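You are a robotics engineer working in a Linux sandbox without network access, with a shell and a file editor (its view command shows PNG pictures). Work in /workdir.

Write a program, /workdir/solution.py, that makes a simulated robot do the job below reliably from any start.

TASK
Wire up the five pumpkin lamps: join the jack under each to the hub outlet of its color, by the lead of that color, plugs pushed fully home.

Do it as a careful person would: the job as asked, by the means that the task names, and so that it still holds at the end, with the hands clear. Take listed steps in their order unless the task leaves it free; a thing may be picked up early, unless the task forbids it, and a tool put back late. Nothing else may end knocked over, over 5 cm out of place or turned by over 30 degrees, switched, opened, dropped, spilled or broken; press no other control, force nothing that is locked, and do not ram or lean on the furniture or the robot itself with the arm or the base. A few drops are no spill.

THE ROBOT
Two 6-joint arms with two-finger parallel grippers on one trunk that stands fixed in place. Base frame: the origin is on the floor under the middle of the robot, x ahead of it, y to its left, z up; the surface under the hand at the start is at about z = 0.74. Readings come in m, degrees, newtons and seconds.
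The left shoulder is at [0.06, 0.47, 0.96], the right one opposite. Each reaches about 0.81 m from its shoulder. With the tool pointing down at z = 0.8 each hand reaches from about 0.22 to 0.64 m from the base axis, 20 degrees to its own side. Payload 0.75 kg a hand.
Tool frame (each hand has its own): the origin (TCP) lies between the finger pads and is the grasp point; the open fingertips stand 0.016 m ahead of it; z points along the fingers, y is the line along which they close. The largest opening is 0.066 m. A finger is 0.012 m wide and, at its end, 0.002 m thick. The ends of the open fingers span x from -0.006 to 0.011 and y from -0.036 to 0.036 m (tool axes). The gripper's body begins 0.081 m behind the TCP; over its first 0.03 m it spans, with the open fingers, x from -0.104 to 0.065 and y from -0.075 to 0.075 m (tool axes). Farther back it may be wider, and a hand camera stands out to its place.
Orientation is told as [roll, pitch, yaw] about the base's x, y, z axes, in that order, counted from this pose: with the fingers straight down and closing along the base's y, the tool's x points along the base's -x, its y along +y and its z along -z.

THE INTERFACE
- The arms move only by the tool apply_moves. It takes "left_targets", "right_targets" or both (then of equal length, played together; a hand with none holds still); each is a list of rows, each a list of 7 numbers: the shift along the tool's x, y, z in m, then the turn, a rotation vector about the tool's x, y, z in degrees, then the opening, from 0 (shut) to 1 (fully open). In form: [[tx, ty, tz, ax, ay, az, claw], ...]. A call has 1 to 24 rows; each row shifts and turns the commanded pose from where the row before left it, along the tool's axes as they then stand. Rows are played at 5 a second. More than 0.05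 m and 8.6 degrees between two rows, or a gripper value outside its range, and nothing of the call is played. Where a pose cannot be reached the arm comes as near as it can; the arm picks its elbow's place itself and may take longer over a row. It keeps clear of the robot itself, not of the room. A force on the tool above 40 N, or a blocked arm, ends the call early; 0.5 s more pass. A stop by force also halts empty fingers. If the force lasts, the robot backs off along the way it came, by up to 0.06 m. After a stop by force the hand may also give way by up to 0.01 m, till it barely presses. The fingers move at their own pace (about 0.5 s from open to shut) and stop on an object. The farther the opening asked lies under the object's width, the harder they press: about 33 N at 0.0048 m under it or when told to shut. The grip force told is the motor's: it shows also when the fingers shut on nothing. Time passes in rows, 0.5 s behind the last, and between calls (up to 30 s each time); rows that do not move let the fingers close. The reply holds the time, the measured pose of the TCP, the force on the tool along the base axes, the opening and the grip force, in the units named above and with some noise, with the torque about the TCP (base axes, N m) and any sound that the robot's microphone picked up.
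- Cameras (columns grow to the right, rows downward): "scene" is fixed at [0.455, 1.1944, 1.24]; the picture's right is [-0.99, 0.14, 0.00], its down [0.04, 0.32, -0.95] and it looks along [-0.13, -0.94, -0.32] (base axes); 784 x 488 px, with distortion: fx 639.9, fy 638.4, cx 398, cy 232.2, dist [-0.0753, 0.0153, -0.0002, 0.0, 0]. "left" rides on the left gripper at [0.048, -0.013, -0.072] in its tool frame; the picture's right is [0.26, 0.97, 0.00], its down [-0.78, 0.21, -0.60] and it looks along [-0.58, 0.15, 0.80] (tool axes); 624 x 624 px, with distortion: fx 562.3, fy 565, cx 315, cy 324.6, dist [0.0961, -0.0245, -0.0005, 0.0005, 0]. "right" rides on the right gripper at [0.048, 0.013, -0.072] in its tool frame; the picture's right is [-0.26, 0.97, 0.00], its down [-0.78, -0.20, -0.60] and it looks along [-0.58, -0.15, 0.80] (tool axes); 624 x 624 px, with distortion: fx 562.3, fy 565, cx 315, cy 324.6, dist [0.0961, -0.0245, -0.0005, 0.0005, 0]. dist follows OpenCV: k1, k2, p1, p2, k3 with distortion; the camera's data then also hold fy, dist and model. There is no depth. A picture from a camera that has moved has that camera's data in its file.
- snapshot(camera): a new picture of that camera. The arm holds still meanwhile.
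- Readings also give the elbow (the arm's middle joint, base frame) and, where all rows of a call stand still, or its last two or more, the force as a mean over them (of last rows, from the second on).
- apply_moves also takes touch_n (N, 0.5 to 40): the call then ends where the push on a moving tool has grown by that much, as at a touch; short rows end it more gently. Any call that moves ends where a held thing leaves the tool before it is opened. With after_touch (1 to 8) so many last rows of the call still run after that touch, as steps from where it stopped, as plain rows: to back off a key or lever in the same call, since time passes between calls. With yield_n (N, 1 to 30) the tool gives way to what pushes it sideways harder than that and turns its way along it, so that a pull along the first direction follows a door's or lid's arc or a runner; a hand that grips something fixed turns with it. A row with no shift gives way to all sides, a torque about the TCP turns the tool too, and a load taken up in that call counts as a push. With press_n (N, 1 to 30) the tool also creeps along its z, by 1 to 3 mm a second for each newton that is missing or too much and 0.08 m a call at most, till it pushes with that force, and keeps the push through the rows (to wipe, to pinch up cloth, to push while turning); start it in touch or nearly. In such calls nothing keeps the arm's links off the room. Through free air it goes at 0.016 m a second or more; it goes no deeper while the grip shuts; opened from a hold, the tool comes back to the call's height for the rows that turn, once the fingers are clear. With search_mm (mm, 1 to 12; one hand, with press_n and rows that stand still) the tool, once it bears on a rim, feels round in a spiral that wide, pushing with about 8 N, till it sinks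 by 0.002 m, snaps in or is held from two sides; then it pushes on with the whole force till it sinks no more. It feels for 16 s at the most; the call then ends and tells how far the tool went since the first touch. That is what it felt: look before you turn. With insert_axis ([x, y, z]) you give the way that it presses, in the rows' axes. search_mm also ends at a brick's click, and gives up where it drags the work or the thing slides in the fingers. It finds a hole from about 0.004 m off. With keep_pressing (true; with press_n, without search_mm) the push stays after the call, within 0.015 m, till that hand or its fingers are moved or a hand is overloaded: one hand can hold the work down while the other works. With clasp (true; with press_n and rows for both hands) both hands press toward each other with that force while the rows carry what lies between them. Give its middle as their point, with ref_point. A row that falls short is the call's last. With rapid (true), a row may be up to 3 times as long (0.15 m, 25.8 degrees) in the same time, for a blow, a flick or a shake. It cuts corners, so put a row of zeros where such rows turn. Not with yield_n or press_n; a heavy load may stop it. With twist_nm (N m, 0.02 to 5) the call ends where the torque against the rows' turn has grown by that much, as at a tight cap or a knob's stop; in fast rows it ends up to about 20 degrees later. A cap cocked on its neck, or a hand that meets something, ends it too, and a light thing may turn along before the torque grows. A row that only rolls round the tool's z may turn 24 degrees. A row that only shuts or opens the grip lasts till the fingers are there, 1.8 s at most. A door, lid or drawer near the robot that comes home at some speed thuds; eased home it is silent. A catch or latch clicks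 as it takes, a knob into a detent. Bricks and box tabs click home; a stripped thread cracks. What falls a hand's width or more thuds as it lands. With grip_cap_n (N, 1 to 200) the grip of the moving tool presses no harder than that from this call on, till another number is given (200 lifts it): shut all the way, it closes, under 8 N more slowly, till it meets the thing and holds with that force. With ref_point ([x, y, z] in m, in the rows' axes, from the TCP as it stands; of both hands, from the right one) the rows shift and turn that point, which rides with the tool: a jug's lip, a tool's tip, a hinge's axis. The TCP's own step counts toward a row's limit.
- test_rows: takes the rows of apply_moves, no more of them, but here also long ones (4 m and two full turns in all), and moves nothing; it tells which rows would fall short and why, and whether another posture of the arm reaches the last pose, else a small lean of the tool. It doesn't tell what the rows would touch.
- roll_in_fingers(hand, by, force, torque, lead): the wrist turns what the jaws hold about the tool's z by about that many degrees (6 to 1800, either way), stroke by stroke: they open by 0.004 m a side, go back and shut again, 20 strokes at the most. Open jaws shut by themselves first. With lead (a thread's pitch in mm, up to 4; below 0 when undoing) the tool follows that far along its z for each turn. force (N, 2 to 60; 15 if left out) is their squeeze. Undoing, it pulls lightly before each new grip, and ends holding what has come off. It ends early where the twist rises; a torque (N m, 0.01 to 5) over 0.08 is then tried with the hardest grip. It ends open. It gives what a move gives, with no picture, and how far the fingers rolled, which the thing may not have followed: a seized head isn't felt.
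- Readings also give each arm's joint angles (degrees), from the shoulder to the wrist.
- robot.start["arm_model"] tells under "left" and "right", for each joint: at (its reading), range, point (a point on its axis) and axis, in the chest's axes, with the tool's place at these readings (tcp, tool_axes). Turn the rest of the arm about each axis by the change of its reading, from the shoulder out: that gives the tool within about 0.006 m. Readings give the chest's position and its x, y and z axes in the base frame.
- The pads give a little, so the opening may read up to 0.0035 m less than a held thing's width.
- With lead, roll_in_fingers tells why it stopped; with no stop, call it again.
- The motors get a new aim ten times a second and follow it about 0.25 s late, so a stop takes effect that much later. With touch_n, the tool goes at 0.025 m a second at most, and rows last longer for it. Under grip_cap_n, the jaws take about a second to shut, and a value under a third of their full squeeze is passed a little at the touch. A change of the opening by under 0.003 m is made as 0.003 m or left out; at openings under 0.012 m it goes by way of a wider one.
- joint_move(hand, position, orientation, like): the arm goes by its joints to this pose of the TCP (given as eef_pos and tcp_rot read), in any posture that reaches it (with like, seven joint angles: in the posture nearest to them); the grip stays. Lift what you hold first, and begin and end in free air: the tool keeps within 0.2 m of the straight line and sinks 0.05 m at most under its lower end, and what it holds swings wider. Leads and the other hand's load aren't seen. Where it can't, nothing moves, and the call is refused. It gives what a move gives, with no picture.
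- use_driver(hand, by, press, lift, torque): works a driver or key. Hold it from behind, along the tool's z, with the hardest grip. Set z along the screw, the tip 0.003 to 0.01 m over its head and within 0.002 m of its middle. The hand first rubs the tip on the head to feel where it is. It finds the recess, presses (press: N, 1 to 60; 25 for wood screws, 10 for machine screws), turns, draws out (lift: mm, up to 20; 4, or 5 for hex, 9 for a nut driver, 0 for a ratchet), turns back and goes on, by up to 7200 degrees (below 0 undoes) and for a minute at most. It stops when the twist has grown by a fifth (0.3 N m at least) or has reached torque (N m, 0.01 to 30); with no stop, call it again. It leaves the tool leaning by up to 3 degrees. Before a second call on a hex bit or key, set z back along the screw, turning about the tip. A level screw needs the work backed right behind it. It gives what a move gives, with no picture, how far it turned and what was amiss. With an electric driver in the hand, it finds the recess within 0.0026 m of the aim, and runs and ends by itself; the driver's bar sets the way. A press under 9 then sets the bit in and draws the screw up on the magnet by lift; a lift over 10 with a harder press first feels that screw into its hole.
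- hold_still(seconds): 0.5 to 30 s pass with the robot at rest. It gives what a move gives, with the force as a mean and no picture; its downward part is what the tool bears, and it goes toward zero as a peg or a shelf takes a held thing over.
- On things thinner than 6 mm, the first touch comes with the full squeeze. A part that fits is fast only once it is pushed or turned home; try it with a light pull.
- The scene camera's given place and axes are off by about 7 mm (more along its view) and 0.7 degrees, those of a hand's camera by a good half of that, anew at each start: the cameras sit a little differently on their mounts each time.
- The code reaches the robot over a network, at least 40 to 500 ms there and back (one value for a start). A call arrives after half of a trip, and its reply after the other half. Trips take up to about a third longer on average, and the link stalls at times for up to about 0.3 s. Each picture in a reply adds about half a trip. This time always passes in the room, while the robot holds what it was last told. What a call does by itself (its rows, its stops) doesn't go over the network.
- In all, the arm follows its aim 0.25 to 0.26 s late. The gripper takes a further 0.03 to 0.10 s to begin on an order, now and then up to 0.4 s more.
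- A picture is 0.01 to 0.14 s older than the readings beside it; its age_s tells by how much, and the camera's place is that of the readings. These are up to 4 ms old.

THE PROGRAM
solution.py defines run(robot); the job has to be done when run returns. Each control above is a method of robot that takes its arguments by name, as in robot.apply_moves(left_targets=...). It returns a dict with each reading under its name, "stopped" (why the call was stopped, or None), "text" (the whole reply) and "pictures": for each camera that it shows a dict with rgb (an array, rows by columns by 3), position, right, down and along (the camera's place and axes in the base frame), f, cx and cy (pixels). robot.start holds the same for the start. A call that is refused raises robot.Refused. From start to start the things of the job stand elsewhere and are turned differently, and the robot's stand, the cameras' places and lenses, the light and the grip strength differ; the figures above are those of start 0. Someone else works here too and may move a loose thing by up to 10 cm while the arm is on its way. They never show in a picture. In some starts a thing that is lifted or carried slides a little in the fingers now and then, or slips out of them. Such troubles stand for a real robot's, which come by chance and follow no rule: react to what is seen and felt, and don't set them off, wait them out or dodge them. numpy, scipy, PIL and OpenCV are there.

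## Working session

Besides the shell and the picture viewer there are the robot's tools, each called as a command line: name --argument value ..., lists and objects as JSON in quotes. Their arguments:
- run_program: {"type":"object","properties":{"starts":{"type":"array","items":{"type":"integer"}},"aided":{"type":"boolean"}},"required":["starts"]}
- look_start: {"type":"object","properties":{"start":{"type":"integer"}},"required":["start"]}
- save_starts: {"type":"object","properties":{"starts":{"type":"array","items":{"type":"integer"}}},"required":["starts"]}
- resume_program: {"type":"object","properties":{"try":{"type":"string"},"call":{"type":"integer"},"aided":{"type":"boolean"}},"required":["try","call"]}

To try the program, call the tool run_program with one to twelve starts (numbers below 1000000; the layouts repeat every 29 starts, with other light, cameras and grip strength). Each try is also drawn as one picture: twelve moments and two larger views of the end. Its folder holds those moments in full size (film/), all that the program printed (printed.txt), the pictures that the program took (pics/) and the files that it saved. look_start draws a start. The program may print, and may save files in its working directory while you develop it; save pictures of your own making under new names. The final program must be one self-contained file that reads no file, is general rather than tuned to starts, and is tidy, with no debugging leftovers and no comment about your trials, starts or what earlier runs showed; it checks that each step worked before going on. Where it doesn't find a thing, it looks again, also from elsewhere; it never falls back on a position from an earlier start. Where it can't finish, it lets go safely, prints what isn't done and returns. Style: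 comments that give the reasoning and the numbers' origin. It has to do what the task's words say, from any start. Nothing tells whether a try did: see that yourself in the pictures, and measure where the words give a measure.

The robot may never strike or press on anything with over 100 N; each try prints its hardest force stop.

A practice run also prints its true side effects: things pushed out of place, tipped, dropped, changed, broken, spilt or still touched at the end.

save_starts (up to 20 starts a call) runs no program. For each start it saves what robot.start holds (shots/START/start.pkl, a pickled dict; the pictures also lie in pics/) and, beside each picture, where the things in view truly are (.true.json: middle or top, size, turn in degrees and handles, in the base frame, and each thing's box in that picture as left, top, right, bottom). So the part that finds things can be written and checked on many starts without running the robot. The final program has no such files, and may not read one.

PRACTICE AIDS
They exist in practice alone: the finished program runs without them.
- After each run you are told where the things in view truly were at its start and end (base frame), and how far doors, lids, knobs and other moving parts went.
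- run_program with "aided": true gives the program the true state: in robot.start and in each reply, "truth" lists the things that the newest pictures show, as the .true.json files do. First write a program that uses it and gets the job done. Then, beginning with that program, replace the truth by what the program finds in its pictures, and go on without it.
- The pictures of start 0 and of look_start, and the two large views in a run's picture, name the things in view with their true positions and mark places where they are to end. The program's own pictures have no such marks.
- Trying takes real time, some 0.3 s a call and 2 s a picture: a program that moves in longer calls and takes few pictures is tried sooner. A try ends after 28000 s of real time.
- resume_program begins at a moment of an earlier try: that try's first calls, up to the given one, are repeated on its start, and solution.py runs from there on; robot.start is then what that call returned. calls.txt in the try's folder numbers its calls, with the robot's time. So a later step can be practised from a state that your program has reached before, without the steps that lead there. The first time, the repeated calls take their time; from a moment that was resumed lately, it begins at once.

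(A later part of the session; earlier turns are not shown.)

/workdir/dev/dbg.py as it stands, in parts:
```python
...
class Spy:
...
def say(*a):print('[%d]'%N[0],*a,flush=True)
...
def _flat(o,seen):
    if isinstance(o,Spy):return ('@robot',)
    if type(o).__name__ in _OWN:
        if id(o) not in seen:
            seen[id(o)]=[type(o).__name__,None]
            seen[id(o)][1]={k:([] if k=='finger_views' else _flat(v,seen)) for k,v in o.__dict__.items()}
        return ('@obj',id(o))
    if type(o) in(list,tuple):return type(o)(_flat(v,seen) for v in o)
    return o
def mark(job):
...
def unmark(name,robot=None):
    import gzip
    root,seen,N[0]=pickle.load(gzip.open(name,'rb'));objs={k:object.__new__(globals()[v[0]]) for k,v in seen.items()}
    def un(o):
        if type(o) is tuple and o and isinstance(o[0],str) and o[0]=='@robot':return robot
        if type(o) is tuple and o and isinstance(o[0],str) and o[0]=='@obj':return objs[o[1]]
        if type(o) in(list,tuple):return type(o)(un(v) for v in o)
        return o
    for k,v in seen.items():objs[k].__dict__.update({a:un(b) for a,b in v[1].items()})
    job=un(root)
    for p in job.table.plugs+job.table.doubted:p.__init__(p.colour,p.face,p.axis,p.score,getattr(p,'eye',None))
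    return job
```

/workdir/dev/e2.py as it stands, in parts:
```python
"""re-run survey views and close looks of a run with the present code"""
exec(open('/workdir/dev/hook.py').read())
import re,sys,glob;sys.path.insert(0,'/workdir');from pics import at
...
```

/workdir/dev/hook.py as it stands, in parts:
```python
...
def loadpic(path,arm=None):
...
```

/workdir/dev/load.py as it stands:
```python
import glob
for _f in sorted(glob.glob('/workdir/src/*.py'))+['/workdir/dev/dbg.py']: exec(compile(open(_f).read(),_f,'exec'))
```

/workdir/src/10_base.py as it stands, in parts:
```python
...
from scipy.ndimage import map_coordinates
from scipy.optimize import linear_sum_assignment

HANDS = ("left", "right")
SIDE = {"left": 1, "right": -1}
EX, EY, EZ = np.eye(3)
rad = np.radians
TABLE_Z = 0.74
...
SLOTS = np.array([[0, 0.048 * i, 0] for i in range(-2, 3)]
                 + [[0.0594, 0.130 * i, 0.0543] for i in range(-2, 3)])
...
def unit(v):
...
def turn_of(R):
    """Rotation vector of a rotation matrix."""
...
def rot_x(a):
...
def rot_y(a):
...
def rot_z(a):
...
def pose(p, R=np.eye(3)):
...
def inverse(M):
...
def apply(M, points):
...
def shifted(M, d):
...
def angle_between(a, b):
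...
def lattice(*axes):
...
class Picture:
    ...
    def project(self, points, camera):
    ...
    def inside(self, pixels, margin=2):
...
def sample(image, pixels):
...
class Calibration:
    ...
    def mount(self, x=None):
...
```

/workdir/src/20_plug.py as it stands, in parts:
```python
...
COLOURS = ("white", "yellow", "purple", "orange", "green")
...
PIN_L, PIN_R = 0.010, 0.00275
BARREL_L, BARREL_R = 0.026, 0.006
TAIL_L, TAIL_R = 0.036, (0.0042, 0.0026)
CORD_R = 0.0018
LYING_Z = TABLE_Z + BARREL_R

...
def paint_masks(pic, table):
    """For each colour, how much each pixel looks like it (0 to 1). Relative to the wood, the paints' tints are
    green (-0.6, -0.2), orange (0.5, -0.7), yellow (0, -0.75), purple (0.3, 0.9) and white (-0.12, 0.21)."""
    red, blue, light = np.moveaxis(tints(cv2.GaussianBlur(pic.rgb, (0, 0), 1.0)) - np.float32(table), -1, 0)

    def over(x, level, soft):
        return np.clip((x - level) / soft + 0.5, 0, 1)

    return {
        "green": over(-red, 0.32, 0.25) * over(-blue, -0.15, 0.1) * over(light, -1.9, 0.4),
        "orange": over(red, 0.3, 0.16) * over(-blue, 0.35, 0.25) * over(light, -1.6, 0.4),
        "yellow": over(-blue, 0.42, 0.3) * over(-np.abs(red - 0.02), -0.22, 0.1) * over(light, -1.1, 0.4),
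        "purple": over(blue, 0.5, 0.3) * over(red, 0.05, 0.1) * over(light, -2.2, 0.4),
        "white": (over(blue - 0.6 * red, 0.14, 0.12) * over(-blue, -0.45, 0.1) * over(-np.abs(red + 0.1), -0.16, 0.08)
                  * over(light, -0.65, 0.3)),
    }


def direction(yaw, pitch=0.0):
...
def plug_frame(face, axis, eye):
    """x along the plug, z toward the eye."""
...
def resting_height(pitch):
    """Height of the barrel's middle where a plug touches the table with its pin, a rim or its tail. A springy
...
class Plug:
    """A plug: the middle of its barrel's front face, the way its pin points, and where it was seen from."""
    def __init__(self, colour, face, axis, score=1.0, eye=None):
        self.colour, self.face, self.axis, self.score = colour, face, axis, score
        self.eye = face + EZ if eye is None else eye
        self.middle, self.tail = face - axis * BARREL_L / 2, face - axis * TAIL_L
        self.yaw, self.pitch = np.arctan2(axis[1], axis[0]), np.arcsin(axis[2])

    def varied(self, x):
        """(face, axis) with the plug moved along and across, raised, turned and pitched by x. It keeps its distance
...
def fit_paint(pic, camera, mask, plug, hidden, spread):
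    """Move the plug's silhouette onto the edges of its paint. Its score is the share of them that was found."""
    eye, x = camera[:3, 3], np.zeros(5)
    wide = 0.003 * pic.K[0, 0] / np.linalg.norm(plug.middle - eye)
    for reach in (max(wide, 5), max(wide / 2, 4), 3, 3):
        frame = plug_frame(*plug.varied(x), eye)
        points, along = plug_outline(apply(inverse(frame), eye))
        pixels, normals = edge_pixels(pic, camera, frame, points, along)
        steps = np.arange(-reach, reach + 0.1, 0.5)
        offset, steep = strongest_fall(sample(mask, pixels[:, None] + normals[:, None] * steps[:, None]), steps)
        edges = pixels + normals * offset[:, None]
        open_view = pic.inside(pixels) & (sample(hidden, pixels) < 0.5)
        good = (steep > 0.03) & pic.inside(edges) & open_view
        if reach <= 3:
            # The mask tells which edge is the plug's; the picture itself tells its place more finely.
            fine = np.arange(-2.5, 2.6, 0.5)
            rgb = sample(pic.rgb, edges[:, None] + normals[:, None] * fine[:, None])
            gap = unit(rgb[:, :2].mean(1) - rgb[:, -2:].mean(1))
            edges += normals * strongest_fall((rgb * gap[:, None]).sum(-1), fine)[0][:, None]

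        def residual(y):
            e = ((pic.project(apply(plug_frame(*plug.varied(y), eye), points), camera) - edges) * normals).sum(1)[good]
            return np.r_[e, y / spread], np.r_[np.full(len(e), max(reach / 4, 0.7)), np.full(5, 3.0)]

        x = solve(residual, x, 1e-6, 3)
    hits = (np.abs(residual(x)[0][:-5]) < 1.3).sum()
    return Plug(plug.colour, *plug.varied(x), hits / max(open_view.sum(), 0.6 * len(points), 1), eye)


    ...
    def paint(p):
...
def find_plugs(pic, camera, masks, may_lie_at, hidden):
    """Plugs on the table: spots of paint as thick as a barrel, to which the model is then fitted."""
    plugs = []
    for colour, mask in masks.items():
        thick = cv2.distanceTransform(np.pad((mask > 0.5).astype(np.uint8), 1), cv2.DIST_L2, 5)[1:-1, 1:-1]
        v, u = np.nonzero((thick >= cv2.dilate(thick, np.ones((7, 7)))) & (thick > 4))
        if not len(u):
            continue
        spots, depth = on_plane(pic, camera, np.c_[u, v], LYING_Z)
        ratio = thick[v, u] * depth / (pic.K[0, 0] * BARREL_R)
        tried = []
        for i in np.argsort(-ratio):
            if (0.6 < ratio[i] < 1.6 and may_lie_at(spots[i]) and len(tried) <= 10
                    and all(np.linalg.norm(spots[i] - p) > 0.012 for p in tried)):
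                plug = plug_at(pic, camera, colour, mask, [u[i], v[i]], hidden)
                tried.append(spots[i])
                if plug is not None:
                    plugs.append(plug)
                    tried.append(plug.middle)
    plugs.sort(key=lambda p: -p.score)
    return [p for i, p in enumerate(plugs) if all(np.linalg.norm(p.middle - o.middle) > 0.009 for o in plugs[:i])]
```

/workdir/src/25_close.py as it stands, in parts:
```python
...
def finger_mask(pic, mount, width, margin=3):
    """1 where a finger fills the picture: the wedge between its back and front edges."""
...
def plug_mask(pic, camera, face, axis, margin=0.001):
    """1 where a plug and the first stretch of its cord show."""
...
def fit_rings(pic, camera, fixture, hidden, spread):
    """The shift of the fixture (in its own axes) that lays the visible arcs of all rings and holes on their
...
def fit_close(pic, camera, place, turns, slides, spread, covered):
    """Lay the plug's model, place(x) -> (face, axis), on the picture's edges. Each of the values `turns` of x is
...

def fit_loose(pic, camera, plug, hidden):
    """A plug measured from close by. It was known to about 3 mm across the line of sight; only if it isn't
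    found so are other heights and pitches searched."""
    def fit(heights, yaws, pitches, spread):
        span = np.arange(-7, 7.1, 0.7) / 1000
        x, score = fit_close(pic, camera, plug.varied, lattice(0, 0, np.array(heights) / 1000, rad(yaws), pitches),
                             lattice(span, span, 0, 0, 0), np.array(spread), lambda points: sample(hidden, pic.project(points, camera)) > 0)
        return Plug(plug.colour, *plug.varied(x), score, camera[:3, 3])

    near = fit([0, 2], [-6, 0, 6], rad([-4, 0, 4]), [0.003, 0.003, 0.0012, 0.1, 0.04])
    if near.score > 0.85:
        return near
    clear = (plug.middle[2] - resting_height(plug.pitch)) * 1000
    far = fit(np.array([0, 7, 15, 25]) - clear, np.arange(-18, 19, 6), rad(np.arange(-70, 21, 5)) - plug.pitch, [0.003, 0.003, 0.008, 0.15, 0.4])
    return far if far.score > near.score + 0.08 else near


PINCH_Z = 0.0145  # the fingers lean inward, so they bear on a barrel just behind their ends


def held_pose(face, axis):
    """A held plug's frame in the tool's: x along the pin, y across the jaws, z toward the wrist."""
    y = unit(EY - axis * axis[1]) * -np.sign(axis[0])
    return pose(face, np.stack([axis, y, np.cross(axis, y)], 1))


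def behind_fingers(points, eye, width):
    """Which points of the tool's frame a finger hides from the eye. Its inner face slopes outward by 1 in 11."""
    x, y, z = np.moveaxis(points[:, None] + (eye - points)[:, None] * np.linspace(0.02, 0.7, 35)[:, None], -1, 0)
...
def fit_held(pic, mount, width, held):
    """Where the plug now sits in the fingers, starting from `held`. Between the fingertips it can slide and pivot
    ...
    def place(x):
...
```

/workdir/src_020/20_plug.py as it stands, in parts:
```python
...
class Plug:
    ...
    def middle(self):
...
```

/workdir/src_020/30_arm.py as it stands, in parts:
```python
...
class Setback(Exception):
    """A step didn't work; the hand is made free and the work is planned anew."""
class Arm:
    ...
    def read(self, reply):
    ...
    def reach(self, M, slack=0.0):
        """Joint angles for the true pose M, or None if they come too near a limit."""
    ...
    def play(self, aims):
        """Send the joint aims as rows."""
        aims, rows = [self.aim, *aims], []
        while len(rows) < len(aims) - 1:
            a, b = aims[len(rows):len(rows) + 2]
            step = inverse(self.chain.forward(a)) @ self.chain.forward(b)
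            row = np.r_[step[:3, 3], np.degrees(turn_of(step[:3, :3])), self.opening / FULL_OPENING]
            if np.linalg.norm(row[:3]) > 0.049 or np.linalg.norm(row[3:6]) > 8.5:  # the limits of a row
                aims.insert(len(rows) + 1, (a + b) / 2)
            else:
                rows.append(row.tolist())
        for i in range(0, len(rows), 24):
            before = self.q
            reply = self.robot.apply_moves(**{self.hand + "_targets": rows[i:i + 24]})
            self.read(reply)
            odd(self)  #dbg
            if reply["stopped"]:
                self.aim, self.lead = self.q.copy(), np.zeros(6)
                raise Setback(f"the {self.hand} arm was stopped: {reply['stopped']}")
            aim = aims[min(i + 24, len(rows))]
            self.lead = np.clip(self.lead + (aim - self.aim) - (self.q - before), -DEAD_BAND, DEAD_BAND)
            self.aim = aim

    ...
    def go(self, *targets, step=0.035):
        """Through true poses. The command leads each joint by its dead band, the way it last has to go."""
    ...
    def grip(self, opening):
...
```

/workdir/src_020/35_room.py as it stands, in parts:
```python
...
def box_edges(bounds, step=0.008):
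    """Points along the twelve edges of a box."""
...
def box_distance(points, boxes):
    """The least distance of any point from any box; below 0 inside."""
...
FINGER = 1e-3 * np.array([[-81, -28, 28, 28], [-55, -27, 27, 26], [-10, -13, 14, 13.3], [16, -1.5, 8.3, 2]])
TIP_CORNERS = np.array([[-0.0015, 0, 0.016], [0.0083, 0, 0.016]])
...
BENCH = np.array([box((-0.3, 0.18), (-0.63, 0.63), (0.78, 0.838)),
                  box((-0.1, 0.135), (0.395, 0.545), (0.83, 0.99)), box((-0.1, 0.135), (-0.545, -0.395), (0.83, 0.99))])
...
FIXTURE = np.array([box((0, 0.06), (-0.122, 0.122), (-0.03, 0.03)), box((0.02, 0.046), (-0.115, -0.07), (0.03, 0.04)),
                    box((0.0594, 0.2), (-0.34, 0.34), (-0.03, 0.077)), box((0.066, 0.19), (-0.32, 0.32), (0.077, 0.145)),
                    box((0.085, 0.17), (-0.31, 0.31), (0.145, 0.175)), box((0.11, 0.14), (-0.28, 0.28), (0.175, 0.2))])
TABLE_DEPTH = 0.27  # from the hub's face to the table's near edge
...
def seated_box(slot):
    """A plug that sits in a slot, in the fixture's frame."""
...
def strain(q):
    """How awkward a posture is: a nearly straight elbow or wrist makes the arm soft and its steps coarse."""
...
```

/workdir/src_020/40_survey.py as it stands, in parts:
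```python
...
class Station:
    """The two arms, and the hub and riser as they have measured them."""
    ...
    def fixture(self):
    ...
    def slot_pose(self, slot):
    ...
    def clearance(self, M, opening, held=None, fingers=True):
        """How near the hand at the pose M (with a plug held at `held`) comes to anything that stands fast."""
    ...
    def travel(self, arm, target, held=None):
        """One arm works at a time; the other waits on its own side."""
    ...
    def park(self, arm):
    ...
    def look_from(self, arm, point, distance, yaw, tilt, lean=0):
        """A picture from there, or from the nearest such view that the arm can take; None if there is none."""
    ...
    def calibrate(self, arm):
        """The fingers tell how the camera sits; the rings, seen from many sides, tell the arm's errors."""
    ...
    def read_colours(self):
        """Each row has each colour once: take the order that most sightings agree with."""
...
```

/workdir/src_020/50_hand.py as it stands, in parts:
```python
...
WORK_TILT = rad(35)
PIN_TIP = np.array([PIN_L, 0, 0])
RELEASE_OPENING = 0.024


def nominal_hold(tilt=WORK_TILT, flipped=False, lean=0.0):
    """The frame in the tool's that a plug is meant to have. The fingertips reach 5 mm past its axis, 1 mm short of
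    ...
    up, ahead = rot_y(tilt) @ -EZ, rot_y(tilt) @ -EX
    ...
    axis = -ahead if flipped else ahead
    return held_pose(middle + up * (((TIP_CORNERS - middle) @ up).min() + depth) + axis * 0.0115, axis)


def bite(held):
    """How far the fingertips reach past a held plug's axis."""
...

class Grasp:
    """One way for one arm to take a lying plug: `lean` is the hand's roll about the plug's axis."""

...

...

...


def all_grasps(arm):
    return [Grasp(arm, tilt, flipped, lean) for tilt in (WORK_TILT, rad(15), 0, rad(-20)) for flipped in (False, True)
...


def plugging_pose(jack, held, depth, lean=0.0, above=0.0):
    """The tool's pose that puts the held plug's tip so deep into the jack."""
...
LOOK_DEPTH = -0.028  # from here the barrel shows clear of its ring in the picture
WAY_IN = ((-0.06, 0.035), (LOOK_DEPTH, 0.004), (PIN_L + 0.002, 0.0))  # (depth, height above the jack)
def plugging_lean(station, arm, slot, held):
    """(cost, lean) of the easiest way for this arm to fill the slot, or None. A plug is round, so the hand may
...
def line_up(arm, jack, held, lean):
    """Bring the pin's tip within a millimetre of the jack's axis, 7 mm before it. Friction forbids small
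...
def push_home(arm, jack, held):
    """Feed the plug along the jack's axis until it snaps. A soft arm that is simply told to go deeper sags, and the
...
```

View /workdir/viz/g.png

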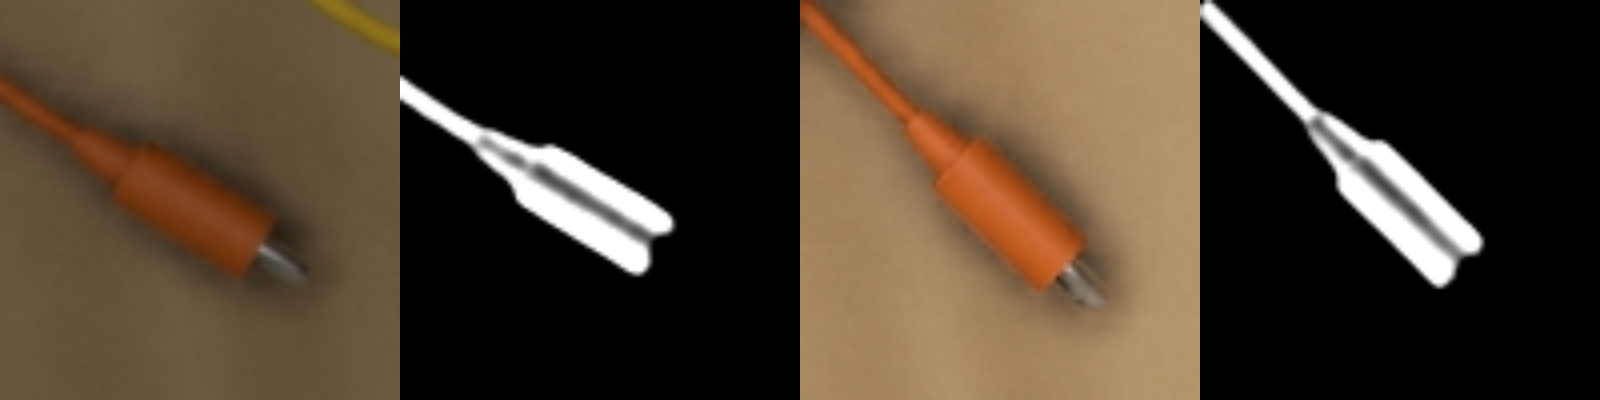

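```bash
cd /workdir && python3 - <<'E'
p='src/10_base.py';s=open(p).read()
s=s.replace("from scipy.optimize import linear_sum_assignment\n","from scipy.optimize import linear_sum_assignment\nfrom scipy.sparse.csgraph import dijkstra\nfrom scipy.spatial import cKDTree\n")
open(p,'w').write(s)
p='src/20_plug.py';s=open(p).read()
s=s.replace('over(red, 0.3, 0.16) * over(-blue, 0.35, 0.25)','over(red, 0.3, 0.16) * over(-blue, 0.2, 0.25)')
s=s.replace('''        thick = cv2.distanceTransform(np.pad((mask > 0.5).astype(np.uint8), 1), cv2.DIST_L2, 5)[1:-1, 1:-1]
''','''        # Gloss may pale a stripe along the barrel, so narrow gaps are closed.
        solid = cv2.morphologyEx(np.uint8(mask > 0.5), cv2.MORPH_CLOSE, cv2.getStructuringElement(cv2.MORPH_ELLIPSE, (5, 5)))
        thick = cv2.distanceTransform(np.pad(solid, 1), cv2.DIST_L2, 5)[1:-1, 1:-1]
''')
s=s.replace("hits / max(open_view.sum(), 0.6 * len(points), 1), eye)","hits / (0.3 * open_view.sum() + 0.7 * max(len(points), 1)), eye)")
s=s.replace("CORD_R = 0.0018\n","CORD_L, CORD_R = 0.42, 0.0018\n")
open(p,'w').write(s)

p='src/25_close.py';s=open(p).read()
a=s.index('def fit_loose(');b=s.index('PINCH_Z =')
s=s[:a]+'''def fit_loose(pic, camera, plug, hidden):
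    """A plug measured from close by. It was known to about 3 mm across the line of sight; only if it isn't found
    so are other heights and pitches searched, and the other way round, and those have to fit clearly better."""
    def fit(guess, heights, yaws, pitches, spread):
        span = np.linspace(-2.4, 2.4, 21) * spread[0]
        x, score = fit_close(pic, camera, guess.varied, lattice(0, 0, heights, rad(yaws), pitches), lattice(span, span, 0, 0, 0),
                             np.array(spread), lambda points: sample(hidden, pic.project(points, camera)) > 0)
        return Plug(plug.colour, *guess.varied(x), score, camera[:3, 3])

    near = fit(plug, [0, 0.002], [-6, 0, 6], rad([-4, 0, 4]), [0.003, 0.003, 0.0012, 0.1, 0.04])
    if near.score > 0.85:
        return near
    back = -direction(plug.yaw)
    others = [fit(plug, np.array([0, 0.007, 0.015, 0.025]) - plug.clear, np.arange(-18, 19, 6),
                  rad(np.arange(-70, 21, 5)) - plug.pitch, [0.003, 0.003, 0.008, 0.15, 0.4]),
              fit(Plug(plug.colour, np.r_[plug.middle[:2], LYING_Z] + back * BARREL_L / 2, back, eye=plug.eye),
                  [0, 0.002], np.arange(-18, 19, 6), 0, [0.005, 0.005, 0.0012, 0.15, 0.04])]
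    return max([near, *others], key=lambda p: p.score + 0.08 * (p is near))


def shown_colour(pic, camera, plug, table):
    """The paint that clearly covers the barrel in the picture, or None in too much shade or gloss."""
    frame = plug_frame(plug.middle, plug.axis, camera[:3, 3])
    pixels = pic.project(apply(frame, lattice(np.linspace(-0.01, 0.01, 9), np.linspace(-0.004, 0.004, 5), 0)), camera)
    return next((colour for colour, mask in paint_masks(pic, table).items() if sample(mask, pixels).mean() > 0.7), None)


'''+s[b:]
open(p,'w').write(s)
p='src/20_plug.py';s=open(p).read()
s=s.replace('''        self.yaw, self.pitch = np.arctan2(axis[1], axis[0]), np.arcsin(axis[2])
''','''        self.yaw, self.pitch = np.arctan2(axis[1], axis[0]), np.arcsin(axis[2])
        self.clear = self.middle[2] - resting_height(self.pitch)
''')
open(p,'w').write(s)

p='src/30_arm.py';s=open(p).read()
s=s.replace('''            reply = self.robot.apply_moves(**{self.hand + "_targets": rows[i:i + 24]})
''','''            try:
                reply = self.robot.apply_moves(**{self.hand + "_targets": rows[i:i + 24]})
            except self.robot.Refused as why:
                raise Setback(f"a move of the {self.hand} arm was refused: {why}") from None
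''')
open(p,'w').write(s)
E
cat > src/45_table.py <<'E'


# ---------------------------------------------------------------- what lies on the table

CELL = 0.002
MAP_X, MAP_Y = np.arange(0.1, 0.7, CELL), np.arange(-0.66, 0.66, CELL)
# Views as (arm, distance to its own side, slanted). From 0.38 m straight above, each covers 0.4 m of the table's
# length. The slanted ones, from the robot's side, see under the plugs that stand out from the hub.
VIEWS = [(k, y, False) for k in range(2) for y in (0.09, 0.29, 0.49)]
SLANTED_VIEWS = [(k, y, True) for k in range(2) for y in (0.03, 0.2, 0.4)]


def blocked_mask(pic, camera, boxes):
    """1 where any of the boxes (given in the frame that `camera` is in) shows."""
    mask = np.zeros(pic.rgb.shape[:2], np.uint8)
    for bounds in boxes:
        c = apply(inverse(camera), box_edges(bounds, 0.01))
        c = c[(c[:, 2] > 0.01) & (np.abs(c[:, :2]).max(1) < 3 * c[:, 2])]
        if len(c) > 2:
            cv2.fillPoly(mask, [cv2.convexHull(np.int32(pic.project(c, np.eye(4))))], 1)
    return mask


def same_place(a, b, within=0.015):
    return a.colour == b.colour and np.linalg.norm(a.middle - b.middle) < within


class Table:
    """The loose plugs and a map of the cords, as last seen. `fresh` holds the views taken, and `recent` the plugs
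    seen, since a lead was last moved."""

    def __init__(self, station):
        self.station = station
        self.plugs, self.recent, self.doubted = [], [], []
        self.paint = {colour: np.zeros((len(MAP_X), len(MAP_Y)), bool) for colour in COLOURS}
        self.fresh = set()

    def disturbed(self):
        self.fresh, self.recent = set(), []

    def forget(self, plug):
        self.plugs = [p for p in self.plugs if p is not plug and not same_place(p, plug)]

    def doubt(self, plug):
        """Nothing was there from close by: it has been moved. What is doubted twice in one place is no plug."""
        self.doubted.append(plug)
        self.forget(plug)
        self.disturbed()

    def on_table(self, points, margin=0.0):
        x, y = np.moveaxis(apply(inverse(self.station.fixture), points), -1, 0)[:2]
        back = np.where(np.abs(y) < 0.122, 0, np.where(np.abs(y) < 0.34, 0.0594, 0.2))
        return (x > margin - TABLE_DEPTH) & (x < back - margin) & (np.abs(np.asarray(points)[..., 1]) < 0.64 - margin)

    def note(self, arm, pic, camera, slanted=False):
        """Take in a picture: what it shows of the table replaces what was known there before the last move."""
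        station = self.station
        boxes = [*FIXTURE, *(seated_box(slot) + [[-0.002], [0.002]] for slot in station.filled)]
        hidden = (blocked_mask(pic, inverse(station.fixture) @ camera, boxes) | blocked_mask(pic, camera, BENCH)
                  | finger_mask(pic, arm.cal.mount(), arm.width))
        masks = {colour: mask * (1 - hidden) for colour, mask in paint_masks(pic, arm.table).items()}

        def in_view(points):
            pixels, depth = pic.project(points, camera), (points - camera[:3, 3]) @ camera[:3, 2]
            u, v = np.moveaxis(np.clip(pixels + 0.5, 0, np.array(hidden.shape[::-1]) - 1).astype(int), -1, 0)
            return pic.inside(pixels, 6) & (hidden[v, u] == 0) & (depth > 0.03) & (depth < 0.5), u, v

        if not slanted:
            cells = np.stack(np.meshgrid(MAP_X, MAP_Y, [TABLE_Z + 2 * CORD_R], indexing="ij"), -1)[:, :, 0]
            shown, u, v = in_view(cells)
            shown &= self.on_table(cells, 0.004)
            for colour in COLOURS:
                self.paint[colour][shown] = masks[colour][v[shown], u[shown]] > 0.5
        self.plugs = [p for p in self.plugs
                      if p in self.recent or not in_view(np.array([p.face, p.middle, p.tail]))[0].all()]
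        found = find_plugs(pic, camera, masks, lambda spot: self.on_table(spot) and np.linalg.norm(spot - camera[:3, 3]) < 0.55, hidden)
        for plug in found:
            if (sum(same_place(plug, p, 0.006) for p in self.doubted) < 2
                    and not any(same_place(plug, p) and p.score > plug.score for p in self.recent)):
                self.update(plug, plug)
        say("view", found)  #dbg
        return found  #dbg

    def update(self, old, new):
        self.forget(old)
        self.plugs.append(new)
        self.recent.append(new)

    def look(self, view):
        station, arm, slanted = self.station, self.station.arms[view[0]], view[2]
        point = np.array([station.place[0] - 0.11, view[1] * arm.side, TABLE_Z])
        self.fresh.add(view)
        seen = station.look_from(arm, point, *((0.32, 0, -5) if slanted else (0.38, 90, -30)))
        if seen is not None:
            self.note(arm, *seen, slanted)

    def view_of(self, point):
        return min(VIEWS, key=lambda view: abs(view[1] * self.station.arms[view[0]].side - point[1]))

    def painted(self, colours, points):
        """Whether any of these colours lies at each of the points."""
        i = np.clip((points[..., 0] - MAP_X[0]) / CELL + 0.5, 0, len(MAP_X) - 1).astype(int)
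        j = np.clip((points[..., 1] - MAP_Y[0]) / CELL + 0.5, 0, len(MAP_Y) - 1).astype(int)
        return np.any([self.paint[colour][i, j] for colour in colours], 0)

    def clutter(self, plug, reach, own=False):
        """Length of cord (m) that lies on the plug or within `reach` beside it; its own cord counts if asked for."""
        along, beside = np.meshgrid(np.arange(-BARREL_L, PIN_L, CELL), np.arange(-reach, reach + 1e-4, CELL))
        points = plug.face + along[..., None] * plug.axis + beside[..., None] * direction(plug.yaw + np.pi / 2)
        cells = self.painted([c for c in COLOURS if c != plug.colour], points)
        if own:
            cells |= self.painted([plug.colour], points) & (np.abs(beside) > BARREL_R + 0.005)
        return cells.sum() * CELL ** 2 / (2 * CORD_R)

    def follow_cord(self, colour, source):
        """The painted points of a lead that hang together with the source, and how far along the cord each lies.
        Gaps of up to 4 cm, where it passes under something, are bridged, but count fivefold in finding the way."""
        i, j = np.nonzero(self.paint[colour])
        points = np.c_[np.r_[source[0], MAP_X[i]], np.r_[source[1], MAP_Y[j]], np.full(len(i) + 1, TABLE_Z + CORD_R)]
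        tree = cKDTree(points)
        steps = tree.sparse_distance_matrix(tree, 0.04, output_type="coo_matrix").tocsr()
        steps.data += 4 * np.maximum(steps.data - 1.5 * CELL, 0)
        cost, before = dijkstra(steps, indices=0, return_predecessors=True)
        lengths = np.zeros(len(points))
        joined = np.argsort(cost)[1:np.isfinite(cost).sum()]
        for k in joined:
            lengths[k] = lengths[before[k]] + np.linalg.norm(points[k] - points[before[k]])
        return points[joined], lengths[joined]
E
python3 - <<'E'
p='/workdir/src/50_hand.py';s=open(p).read()
a=s.index('class Grasp:');b=s.index('def all_grasps')
s=s[:a]+'''def hand_on(plug, held, lean=0.0, opening=2 * BARREL_R):
    """The tool's pose that has the plug at `held`, raised as far as keeps the fingertips 0.5 mm off the table."""
    frame = pose(plug.face, rot_z(plug.yaw) @ rot_y(-plug.pitch) @ rot_x(lean))
    M = frame @ inverse(held)
    lowest = apply(M, TIP_CORNERS)[:, 2].min() - (opening / 2 + FINGER[-1, 3]) * abs(M[2, 1])
    return shifted(M, frame[:3, 2] * max(TABLE_Z + 0.0005 - lowest, 0) / max(frame[2, 2], 0.3))


class Grasp:
    """One way for one arm to take a plug: `lean` is the hand's roll about the plug's axis."""

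    def __init__(self, arm, tilt=WORK_TILT, flipped=False, lean=0.0):
        self.arm, self.lean, self.kind = arm, lean, (arm.hand, tilt, flipped)
        self.hold = nominal_hold(tilt, flipped, lean)
        self.opening = 0.030 if abs(lean) < rad(5) else 0.024
        self.for_plugging = tilt == WORK_TILT and not flipped and abs(lean) < rad(16)
        self.oddness = (lean / rad(18)) ** 2 + flipped + abs(tilt - WORK_TILT)

    def tool(self, plug, back=0.0, opening=2 * BARREL_R):
        """The tool's pose, so far back along its fingers. A plug that seems to hover is gripped up to 2 mm deeper:
        too deep a grip still holds, too shallow a one doesn't."""
        lower = Plug(plug.colour, plug.face - EZ * np.clip(plug.clear, 0, 0.002), plug.axis)
        return hand_on(lower, self.hold, self.lean, opening) @ pose(-back * EZ)

    def cost(self, plug, station, least_room=0.004):
        """None if the arm can't do it."""
        poses = [self.tool(plug, back) for back in (0, 0.03, 0.065)]
        joints = [self.arm.reach(M) for M in poses[::2]]
        if joints[0] is None or joints[1] is None:
            return None
        room = min(station.clearance(M, self.opening) for M in poses)
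        if room < least_room:
            return None
        return self.oddness + strain(joints[0]) / 2 + max(0.012 - room, 0) * 150


'''+s[b:]
open(p,'w').write(s)
E
cat > src/60_work.py <<'E'


# ---------------------------------------------------------------- the job

class Wiring:
    """Plug after plug: find it, take it, and plug it in, or lay it down where a better grip can be had."""

    def __init__(self, robot):
        self.station = Station(robot)
        self.table = Table(self.station)
        self.holding = None  # (arm, colour, frame in the tool's) while a plug is in a hand
        self.setbacks = np.zeros(len(SLOTS))
        self.failures = []  # (slot, plug, grasp) of each attempt that didn't work

    def name(self, slot):
        return f"{self.station.colours[slot]} {'outlet' if slot < 5 else 'jack'}"

    def open_slots(self):
        return [slot for slot in range(len(SLOTS)) if slot not in self.station.filled]

    def anchor(self, colour):
        """Where this lead's cord leaves its other plug, if that is plugged in."""
        seated = [slot for slot in self.station.filled if self.station.colours[slot] == colour]
        return apply(self.station.slot_pose(seated[0]), -TAIL_L * EX) if seated else None

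    def loose(self, colour):
        wanted = sum(self.station.colours[slot] == colour for slot in self.open_slots())
        return sorted((p for p in self.table.plugs if p.colour == colour), key=lambda p: -p.score)[:wanted]

    # ------------------------------------------------------------ choosing

    def order(self, slot):
        """Short carries first, since a long one lays its cord over other leads. A jack waits for the outlets below
        it, in front of which its cord will hang, and for its own outlet."""
        station, colour = self.station, self.station.colours[slot]
        waits = slot >= 5 and any(other < 5 and (abs(SLOTS[other, 1] - SLOTS[slot, 1]) < 0.06 or station.colours[other] == colour)
                                  for other in self.open_slots())
        carry = min((np.linalg.norm(p.face - station.slot_pose(slot)[:3, 3]) + 3 * self.table.clutter(p, 0.012)
                     for p in self.loose(colour)), default=0)
        return carry + 2 * waits + 0.15 * max(self.setbacks[slot] - 1, 0) ** 2

    def hemmed_in(self, plug):
        """By how much a plug is nearer than 7 cm to the hub or the riser."""
        return max(0.07 - box_distance(apply(inverse(self.station.fixture), [plug.face, plug.tail]), FIXTURE), 0)

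    def best_grasp(self, slot, plugs):
        """(plug, grasp, whether it goes straight to the slot), or None. Laying a plug down again costs as much as
        the most awkward plugging. Of two plugs the one nearer the hub goes first, as the stiff cord will push the
        other about. What has failed before is tried another way."""
        station, ways = self.station, []
        for arm in station.arms:
            plugging = plugging_lean(station, arm, slot, nominal_hold())
            misses = sum(s == slot and g.arm is arm and g.for_plugging for s, _, g in self.failures)
            for plug in plugs:
                failed = [g for _, p, g in self.failures if same_place(p, plug)]
                trouble = (5 * np.linalg.norm(plug.face - station.slot_pose(slot)[:3, 3])
                           + 40 * self.table.clutter(plug, 0.016, True) - 70 * self.hemmed_in(plug))
                for grasp in all_grasps(arm) if len(failed) < 3 else ():
                    cost = grasp.cost(plug, station)
                    if cost is not None:
                        direct = grasp.for_plugging and plugging is not None
                        cost += trouble + (plugging[0] + 0.5 * misses if direct else 4) + 2 * sum(g.kind == grasp.kind for g in failed)
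                        ways.append((cost, plug, grasp, direct))
        return min(ways, key=lambda way: way[0])[1:] if ways else None

    def choose(self):
        """The next slot and how to go about it, from pictures taken since the last lead was moved."""
        table, arms = self.table, self.station.arms
        while True:
            slot = min(self.open_slots(), key=self.order)
            plugs = self.loose(self.station.colours[slot])
            way = self.best_grasp(slot, plugs)
            if way is None:
                # All of the table is looked over: for the plug if it is missing, else for its cord.
                views = sorted(VIEWS + SLANTED_VIEWS * (not plugs), key=lambda v: (v[2], arms[v[0]] is not self.station.active, v))
            else:
                views = [table.view_of(way[0].middle)] + [view for view in VIEWS if view[1] < 0.1 and not way[2]]
            views = [view for view in views if view not in table.fresh]
            if not views:
                return slot, way
            table.look(views[0])

    # ------------------------------------------------------------ taking and laying down

    def see_again(self, arm, plug):
        """Measure a plug from close by. Gives None if it isn't there: someone may have moved it meanwhile."""
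        pic, camera = arm.look()
        now = fit_loose(pic, camera, plug, finger_mask(pic, arm.cal.mount(), arm.width))
        say("  seen", now, "was", plug, shown_colour(pic, camera, now, arm.table))  #dbg
        return now if now.score > 0.6 and shown_colour(pic, camera, now, arm.table) in (None, plug.colour) else None

    def approach(self, plug, grasp):
        """Bring the open fingers over the plug, and look until two measures agree. Gives the plug as measured."""
        arm = grasp.arm
        arm.opening = grasp.opening
        self.station.travel(arm, grasp.tool(plug, 0.065))
        for _ in range(3):
            arm.go(grasp.tool(plug, 0.028), step=0.015)
            before, plug = plug, self.see_again(arm, plug)
            if plug is None:
                self.table.doubt(before)
                raise Setback(f"the {before.colour} plug is not where it was seen")
            self.table.update(before, plug)
            turned = angle_between(plug.axis, before.axis)
            if turned > rad(60) or grasp.cost(plug, self.station, 0.002) is None:
                raise Setback(f"the {plug.colour} plug needs another grip")
            if turned < rad(10) and np.linalg.norm(plug.middle - before.middle) < 0.007:
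                break
        return plug

    def descend(self, arm, target):
        """Down to the table in short steps; friction leaves the hand high after a long one."""
        self.table.disturbed()
        for above in (0.008, 0.002, 0, 0, 0, 0):
            error = arm.tool[:3, 3] - target[:3, 3]
            if not above and error[2] < 0.0007 and np.linalg.norm(error[:2]) < 0.002:
                break
            if error[2] > above + 0.002 or not above:
                arm.go(shifted(target, EZ * above), step=0.005)
        say("  down", (arm.tool[:3, 3] - target[:3, 3]) * 1e3, arm.force)  #dbg

    def take(self, plug, grasp):
        station, arm = self.station, grasp.arm
        plug = self.approach(plug, grasp)
        self.descend(arm, grasp.tool(plug, 0, grasp.opening))
        if abs(grasp.lean) > rad(10):
            arm.grip(0.017)
            self.descend(arm, grasp.tool(plug, 0, 0.017))
        arm.grip(0)
        say("  width", arm.width)  #dbg
        # A barrel alone reads 11 mm, as the pads give a little.
        if not 0.009 < arm.width < 0.017:
            raise Setback(f"the fingers missed the {plug.colour} plug")
        self.holding = (arm, plug.colour, grasp.hold)
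        self.table.forget(plug)
        if box_distance(apply(inverse(station.fixture), [plug.face + PIN_L * plug.axis]), FIXTURE) < 0.003:
            arm.go(shifted(arm.tool, -0.014 * direction(plug.yaw)), step=0.005)  # its pin may be in a hole
        # A cord that may be taut is eased by lifting toward its other end.
        anchor, lifted = self.anchor(plug.colour), arm.tool @ pose(-0.065 * EZ)
        if anchor is not None and np.linalg.norm(anchor - plug.tail) > 0.7 * CORD_L:
            eased = shifted(lifted, 0.02 * unit((anchor - plug.face) * [1, 1, 0]))
            if arm.reach(eased) is not None and station.clearance(eased, arm.width) > 0.008:
                lifted = eased
        arm.go(lifted, step=0.015)
        self.check_hold()

    def check_hold(self):
        arm, colour, _ = self.holding
        if arm.width < 0.003:
            self.holding = None
            raise Setback(f"the {colour} plug slipped out of the fingers")

    def measure_hold(self):
        """A picture of the plug in the fingers. Gives it and the camera's pose, or None if the plug sits amiss."""
        arm, colour, held = self.holding
        pic, camera = arm.look()
        self.check_hold()
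        now, score = fit_held(pic, arm.cal.mount(), arm.width, held)
        say("  held", (inverse(nominal_hold()) @ now)[:3, 3] * 1e3, np.degrees(turn_of((inverse(nominal_hold()) @ now)[:3, :3])), "bite %.1f score %.2f w %.4f" % (bite(now) * 1e3, score, arm.width))  #dbg
        if score < 0.6:
            return None
        self.holding = (arm, colour, now)
        return (pic, camera) if self.fit_to_plug_in() else None

    def fit_to_plug_in(self):
        """Whether the plug sits so that a hard push will neither turn it nor bring the fingers to the panel."""
        arm, _, held = self.holding
        behind = -apply(inverse(held), TIP_CORNERS)[:, 0].max()
        return (0.009 < arm.width < 0.0125 and angle_between(held[:3, 0], nominal_hold()[:3, 0]) < rad(12)
                and 0.0025 < behind < 0.015 and bite(held) > 0.002)

    def laying_pose(self, spot, above=0.0):
        """The tool's pose with the held plug just over the spot: level, unless that would bring the wrist too low."""
        held = self.holding[2]
        tilt = np.arcsin(held[2, 0])
        pitch = np.clip(tilt, -WORK_TILT, WORK_TILT) - tilt
        axis = direction(spot.yaw, pitch)
        face = np.r_[spot.middle[:2], resting_height(pitch) + 0.001] + axis * BARREL_L / 2
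        return shifted(hand_on(Plug(spot.colour, face, axis), held), EZ * above)

    def laying_spot(self, slot):
        """A bare place within the cord's length, if possible one from which an arm can take the plug straight to
        its slot."""
        station, (arm, colour, held) = self.station, self.holding
        takers = [(Grasp(a), plugging_lean(station, a, slot, nominal_hold())) for a in station.arms]
        takers = [(grasp, plugging[0]) for grasp, plugging in takers if plugging is not None]
        anchor, here = self.anchor(colour), arm.tool @ held
        source = anchor if anchor is not None else here[:3, 3] - 0.2 * here[:3, 0]
        spots = []
        for x, y, yaw in lattice(station.place[0] - np.arange(0.08, 0.21, 0.02), np.arange(-0.36, 0.361, 0.02), rad(np.arange(-120, 121, 20))):
            spot = Plug(colour, np.array([x, y, LYING_Z]), direction(yaw))
            if not self.table.on_table(spot.tail, 0.05) or (anchor is not None and np.linalg.norm(spot.tail - anchor) > 0.8 * CORD_L):
                continue
            q = arm.reach(self.laying_pose(spot))
            if q is not None:
                taking = [(grasp.arm.reach(grasp.tool(spot)), cost) for grasp, cost in takers]
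                cost = min((strain(t) + cost for t, cost in taking if t is not None), default=10)
                # A plug that points away from its cord's other end has no loop of it close by.
                cost += (strain(q) / 2 + 0.2 * abs(q[5] - arm.q[5]) + 2 * np.linalg.norm(spot.face - station.slot_pose(slot)[:3, 3])
                         - 0.4 * spot.axis @ unit(spot.face - source)
                         + 60 * self.table.clutter(spot, 0.018) + 15 * self.table.clutter(spot, 0.035)
                         + 3 * sum(same_place(p, spot, 0.03) for _, p, _ in self.failures))
                spots.append((cost, spot))
        possible = []
        for cost, spot in sorted(spots, key=lambda s: s[0]):
            poses = [self.laying_pose(spot, above) for above in (0, 0.05)]
            if all(arm.reach(M) is not None and station.clearance(M, 0.03) > 0.012 for M in poses):
                possible.append(spot)
                if any(grasp.cost(spot, station) is not None for grasp, _ in takers):
                    say("  spot", spot, cost)  #dbg
                    return spot
                if len(possible) > 200:
                    break
        if not possible:
            raise Setback(f"no room to lay the {colour} plug down")
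        return possible[0]

    def lay_down(self, slot):
        station, (arm, _, held) = self.station, self.holding
        spot = self.laying_spot(slot)
        down, up = self.laying_pose(spot), self.laying_pose(spot, 0.05)
        station.travel(arm, up, held)
        self.check_hold()
        arm.go(shifted(down, EZ * 0.015), step=0.015)
        self.descend(arm, down)
        arm.grip(RELEASE_OPENING)
        self.holding = None
        arm.go(up, step=0.02)
        self.table.plugs.append(spot)

    # ------------------------------------------------------------ drawing a plug out by its cord

    def towing_way(self, colour, end):
        """(grasp, stretch of cord, shift) that draws the cord's end into the open lane before the hub."""
        station, table, anchor = self.station, self.table, self.anchor(colour)
        points, lengths = table.follow_cord(colour, end)
        goals = lattice(station.place[0] - np.arange(0.06, TABLE_DEPTH - 0.02, 0.02), np.arange(-0.5, 0.501, 0.02), TABLE_Z + CORD_R)
        ways = []
        for point, length in zip(points[::3], lengths[::3]):
            near = points[np.linalg.norm(points - point, axis=1) < 0.014]
            _, spread, axes = np.linalg.svd(near - near.mean(0))
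            # A bare, straight stretch is 3.6 mm wide and fills the 28 mm that are looked at.
            if not 0.02 < length < 0.6 * CORD_L or len(near) < 15 or spread[1] > 0.3 * spread[0]:
                continue
            stretch = Plug(colour, near.mean(0) + axes[0] * GRIP_BEHIND, axes[0])
            # The end trails the pinch by the length of cord between them.
            drawn = np.linalg.norm(goals - end, axis=1) - length
            lands = end + unit(goals - end) * drawn[:, None]
            cost = (40 * np.maximum(np.abs(lands[:, 0] - station.place[0] + 0.13) - 0.03, 0) + 10 * np.maximum(np.abs(lands[:, 1]) - 0.3, 0)
                    + 5 * np.linalg.norm(goals - point, axis=1) + 5 * length + 80 * table.clutter(stretch, 0.016, True)
                    + 2 * sum(same_place(p, stretch) for _, p, _ in self.failures))
            usable = (drawn > 0.04) & (anchor is None or np.linalg.norm(goals - anchor, axis=1) < 0.9 * CORD_L - length)
            ways += [(cost[k], stretch, goals[k] - point) for k in np.argsort(cost + 100 * ~usable)[:12] if usable[k]]
        grasps = sorted((Grasp(arm, tilt, flipped) for arm in station.arms for tilt in rad([0, 15, -20]) for flipped in (False, True)),
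                        key=lambda grasp: abs(grasp.kind[1]))
        for _, stretch, shift in sorted(ways, key=lambda way: way[0])[:600]:
            for grasp in grasps:
                poses = [shifted(grasp.tool(stretch), shift * share + EZ * above) for share, above in ((0.5, 0.012), (1, 0.012), (1, 0.06))]
                if (all(grasp.arm.reach(M) is not None for M in poses) and grasp.cost(stretch, station, 0.008) is not None
                        and all(station.clearance(M, grasp.opening) > 0.012 for M in poses)):
                    return grasp, stretch, shift
        raise Setback(f"the {colour} cord offers no hold")

    def tow(self, slot):
        """For a plug that the fingers can't get at or that doesn't show: pinch its cord, and draw it out gently."""
        station, colour = self.station, self.station.colours[slot]
        plugs, anchor = self.loose(colour), self.anchor(colour)
        if plugs:
            end = plugs[0].tail
        else:
            points, lengths = self.table.follow_cord(colour, station.slot_pose(slot)[:3, 3] if anchor is None else anchor)
            if not len(points):
                self.table.disturbed()
                raise Setback(f"the {colour} lead is not to be seen")
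            end = points[lengths.argmax()]
        grasp, stretch, shift = self.towing_way(colour, end)
        say("  tow", end * 1e3, stretch, shift * 1e3, grasp.kind)  #dbg
        self.failures.append((slot, stretch, grasp))
        arm = grasp.arm
        arm.opening = RELEASE_OPENING
        station.travel(arm, grasp.tool(stretch, 0.065))
        arm.go(grasp.tool(stretch, 0.02), step=0.015)
        arm.look()  #dbg
        # So thin a thing is caught only with the fingertips on the table; the second try presses them down lightly.
        for lower in (0.0005, 0.002):
            self.descend(arm, shifted(grasp.tool(stretch), -lower * EZ))
            arm.grip(0)
            say("  width", arm.width)  #dbg
            if arm.width > 0.001:
                break
            arm.grip(RELEASE_OPENING)
        else:
            raise Setback(f"the fingers missed the {colour} cord")
        lifted = shifted(grasp.tool(stretch), 0.012 * EZ)
        arm.go(lifted, shifted(lifted, shift), step=0.008)
        arm.look()  #dbg
        arm.grip(RELEASE_OPENING)
        arm.go(shifted(lifted, shift + 0.048 * EZ), step=0.02)

    # ------------------------------------------------------------ plugging in

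    def plug_in(self, slot):
        """Tells whether the held plug went home; if not, it is still in the hand."""
        station, (arm, colour, _) = self.station, self.holding
        jack = station.slot_pose(slot)
        way = self.measure_hold() and plugging_lean(station, arm, slot, self.holding[2])
        if way is None:
            return False
        held = self.holding[2]
        station.travel(arm, plugging_pose(jack, held, WAY_IN[0][0], way[1], WAY_IN[0][1]), held)
        self.check_hold()
        arm.go(plugging_pose(jack, held, LOOK_DEPTH, way[1]), step=0.015)
        # The height is the least sure measure, so later tries vary it.
        for offset in (0, 0, 0.0012, -0.0012):
            seen = self.measure_hold()
            held = self.holding[2]
            way = seen and plugging_lean(station, arm, slot, held)
            if way is None:
                return False
            (pic, camera), lean = seen, way[1]
            hidden = (finger_mask(pic, arm.cal.mount(), arm.width)
                      | plug_mask(pic, arm.cal.mount(), held[:3, 3], held[:3, 0]))
            shift, agreeing = fit_rings(pic, camera, station.fixture, hidden, np.full(3, 0.004))
            say("  rings", shift * 1e3, agreeing, "lean %.0f" % np.degrees(lean), np.degrees(arm.q))  #dbg
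            seen_jack = jack @ pose(shift * (agreeing.sum() > 25) + offset * EZ)
            if line_up(arm, seen_jack, held, lean) < 0.0025 and push_home(arm, seen_jack, held):
                station.filled.add(slot)
                self.let_go(arm)
                return True
            arm.go(plugging_pose(seen_jack, held, -0.012, lean), plugging_pose(jack, held, LOOK_DEPTH, lean), step=0.005)
        return False

    def let_go(self, arm):
        """Open, and draw the fingers back along themselves and up, away from the cord."""
        self.holding = None
        arm.grip(RELEASE_OPENING)
        M = arm.tool
        arm.go(shifted(M, -0.02 * M[:3, 2]), shifted(M, -0.04 * M[:3, 2] + 0.02 * EZ), step=0.01)

    # ------------------------------------------------------------ the whole

    def back_off(self, slot):
        """Nothing in the hand, and the hand clear of the table and the fixture."""
        arm = self.station.active
        if arm is None:
            return
        if self.holding is not None:
            arm.grip(0)
            if arm.width < 0.003:
                self.holding = None
        if self.holding is None and arm.opening < RELEASE_OPENING:
            arm.grip(RELEASE_OPENING)
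        M = arm.tool
        if self.holding is not None and self.station.clearance(M, 0, self.holding[2]) < 0.003:
            arm.go(shifted(M, -0.016 * self.station.fixture[:3, 0]), step=0.005)  # the pin may be in a hole
            M = arm.tool
        ways = [shifted(M, d) for d in (-0.05 * M[:3, 2], 0.05 * EZ, 0.04 * (EZ - EX), 0.04 * (EZ + EX))]
        ways = [N for N in ways if arm.reach(N, rad(6)) is not None]
        if ways and (M[2, 3] < TABLE_Z + 0.05 or self.station.clearance(M, arm.width) < 0.02):
            arm.go(max(ways, key=lambda N: min(self.station.clearance(N, arm.width), 0.02)), step=0.015)
        if self.holding is not None:
            self.lay_down(slot)

    def recover(self, slot, why):
        """After a setback. If a plug can't be laid down in three tries, the fingers let it slide out."""
        for tries in range(5):
            print(f"Setback: {why}.")
            if tries >= 3:
                self.holding = None
                self.table.disturbed()
            try:
                return self.back_off(slot)
            except Setback as again:
                why = again

    def step(self):
        """One attempt at the next open slot."""
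        slot, way = self.open_slots()[0], None
        try:
            slot, way = self.choose()
            say("== slot", slot, self.name(slot), way and (way[0], way[1].arm.hand, way[1].hold[:3, 0], "lean %.0f" % np.degrees(way[1].lean), way[2]))  #dbg
            if way is None:
                self.setbacks[slot] += 0.5
                return self.tow(slot)
            plug, grasp, direct = way
            self.take(plug, grasp)
            if not direct:
                self.setbacks[slot] += 0.5
                self.lay_down(slot)
            elif self.plug_in(slot):
                print(f"The {self.name(slot)} is plugged.")
            else:
                raise Setback(f"the plug didn't go into the {self.name(slot)}")
        except Setback as why:
            self.setbacks[slot] += 1
            if way is not None:
                self.failures.append((slot, *way[:2]))
            self.recover(slot, why)

    def prepare(self):
        station = self.station
        for arm in station.arms:
            station.park(arm)
        for arm in station.arms:
            station.calibrate(arm)
        station.read_colours()
        say(station.colours)  #dbg
        for view in VIEWS[3:] + VIEWS[:3]:
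            self.table.look(view)

    def work(self):
        for _ in range(40):
            mark(self)  #dbg
            if not self.open_slots() or self.setbacks.sum() > 16:
                break
            self.step()
        if self.station.active is not None:
            self.station.park(self.station.active)


def run(robot):
    robot = Spy(robot)  #dbg
    job = Wiring(robot)
    job.prepare()
    job.work()
    print("Not done:", [job.name(slot) for slot in job.open_slots()])
E
python3 - <<'E'
p='/workdir/src/50_hand.py';s=open(p).read()
s=s.replace("RELEASE_OPENING = 0.024\n","RELEASE_OPENING = 0.024\nGRIP_BEHIND = 0.0115  # from the barrel's face to the middle of the fingers' ends\n").replace("+ axis * 0.0115, axis)","+ axis * GRIP_BEHIND, axis)")
open(p,'w').write(s)
p='/workdir/dev/dbg.py';s=open(p).read()
s=s.replace("    return job","    if not hasattr(job,'failures'):job.failures=[];job.table.recent=[];job.table.fresh=set();job.setbacks*=0\n    return job")
s=s.replace("    if type(o) in(list,tuple):return type(o)(_flat","    if type(o) in(list,tuple):return type(o)(_flat")
open(p,'w').write(s)
E
cat > dev/t.py <<'E'
exec(open('/workdir/dev/hook.py').read())
for run,st,c in(('020_start0',652,'purple'),('020_start1',572,'green')):
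    job=unmark(f'runs/{run}/state_{st}.pkl');T=job.table
    if c=='green':
        import sys;sys.path.insert(0,'/workdir');from pics import at
        a=job.station.arms[0]
        for n in(575,578):
            pic=loadpic(at(run,n),a);a.width=.066;T.note(a,pic,a.cal.camera(pic.q))
    p=job.loose(c)[0];t0=time.time();print(p,job.best_grasp(job.station.colours.index(c,5),[p]))
    g,st,sh=job.towing_way(c,p.tail);print(g.kind,st,sh*1e3,time.time()-t0)
    im=np.zeros((len(MAP_X),len(MAP_Y),3),np.uint8)
    for k,col in zip(COLOURS,((255,255,255),(0,255,255),(255,0,200),(0,128,255),(0,255,0))):im[T.paint[k]]=col
    im=cv2.resize(im,None,fx=3,fy=3,interpolation=0);f=lambda q:(int((q[1]-MAP_Y[0])/CELL*3),int((q[0]-MAP_X[0])/CELL*3))
    cv2.arrowedLine(im,f(st.middle),f(st.middle+sh),(0,0,255),2);cv2.circle(im,f(p.tail),6,(255,255,0),2)
    cv2.imwrite(f'viz/m_{c}.png',im[100:750,600:1500])
cv2.imwrite('viz/g.png',np.hstack([cv2.imread(f'viz/m_{c}.png') for c in('purple','green')]))
E
python3 dev/t.py
```

```text
p(485.4,11.0,746.0,-69,0|0.97) None
('left', np.float64(0.0), False) p(355.3,29.6,741.8,163,-0|1.00) [-114.5  -46.     0. ] 0.8804621696472168
[572] view [y(364.6,162.9,746.2,31,1|0.91), g(507.3,186.9,746.1,2,0|0.61)]
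[572] view [y(362.1,161.6,746.0,41,-1|0.98), g(506.6,186.4,746.1,2,0|0.98)]
g(506.6,186.4,746.1,2,0|0.98) None
('left', np.float64(-0.3490658503988659), False) g(436.5,182.8,741.8,-177,0|1.00) [-77.5 -42.    0. ] 0.6603710651397705
```

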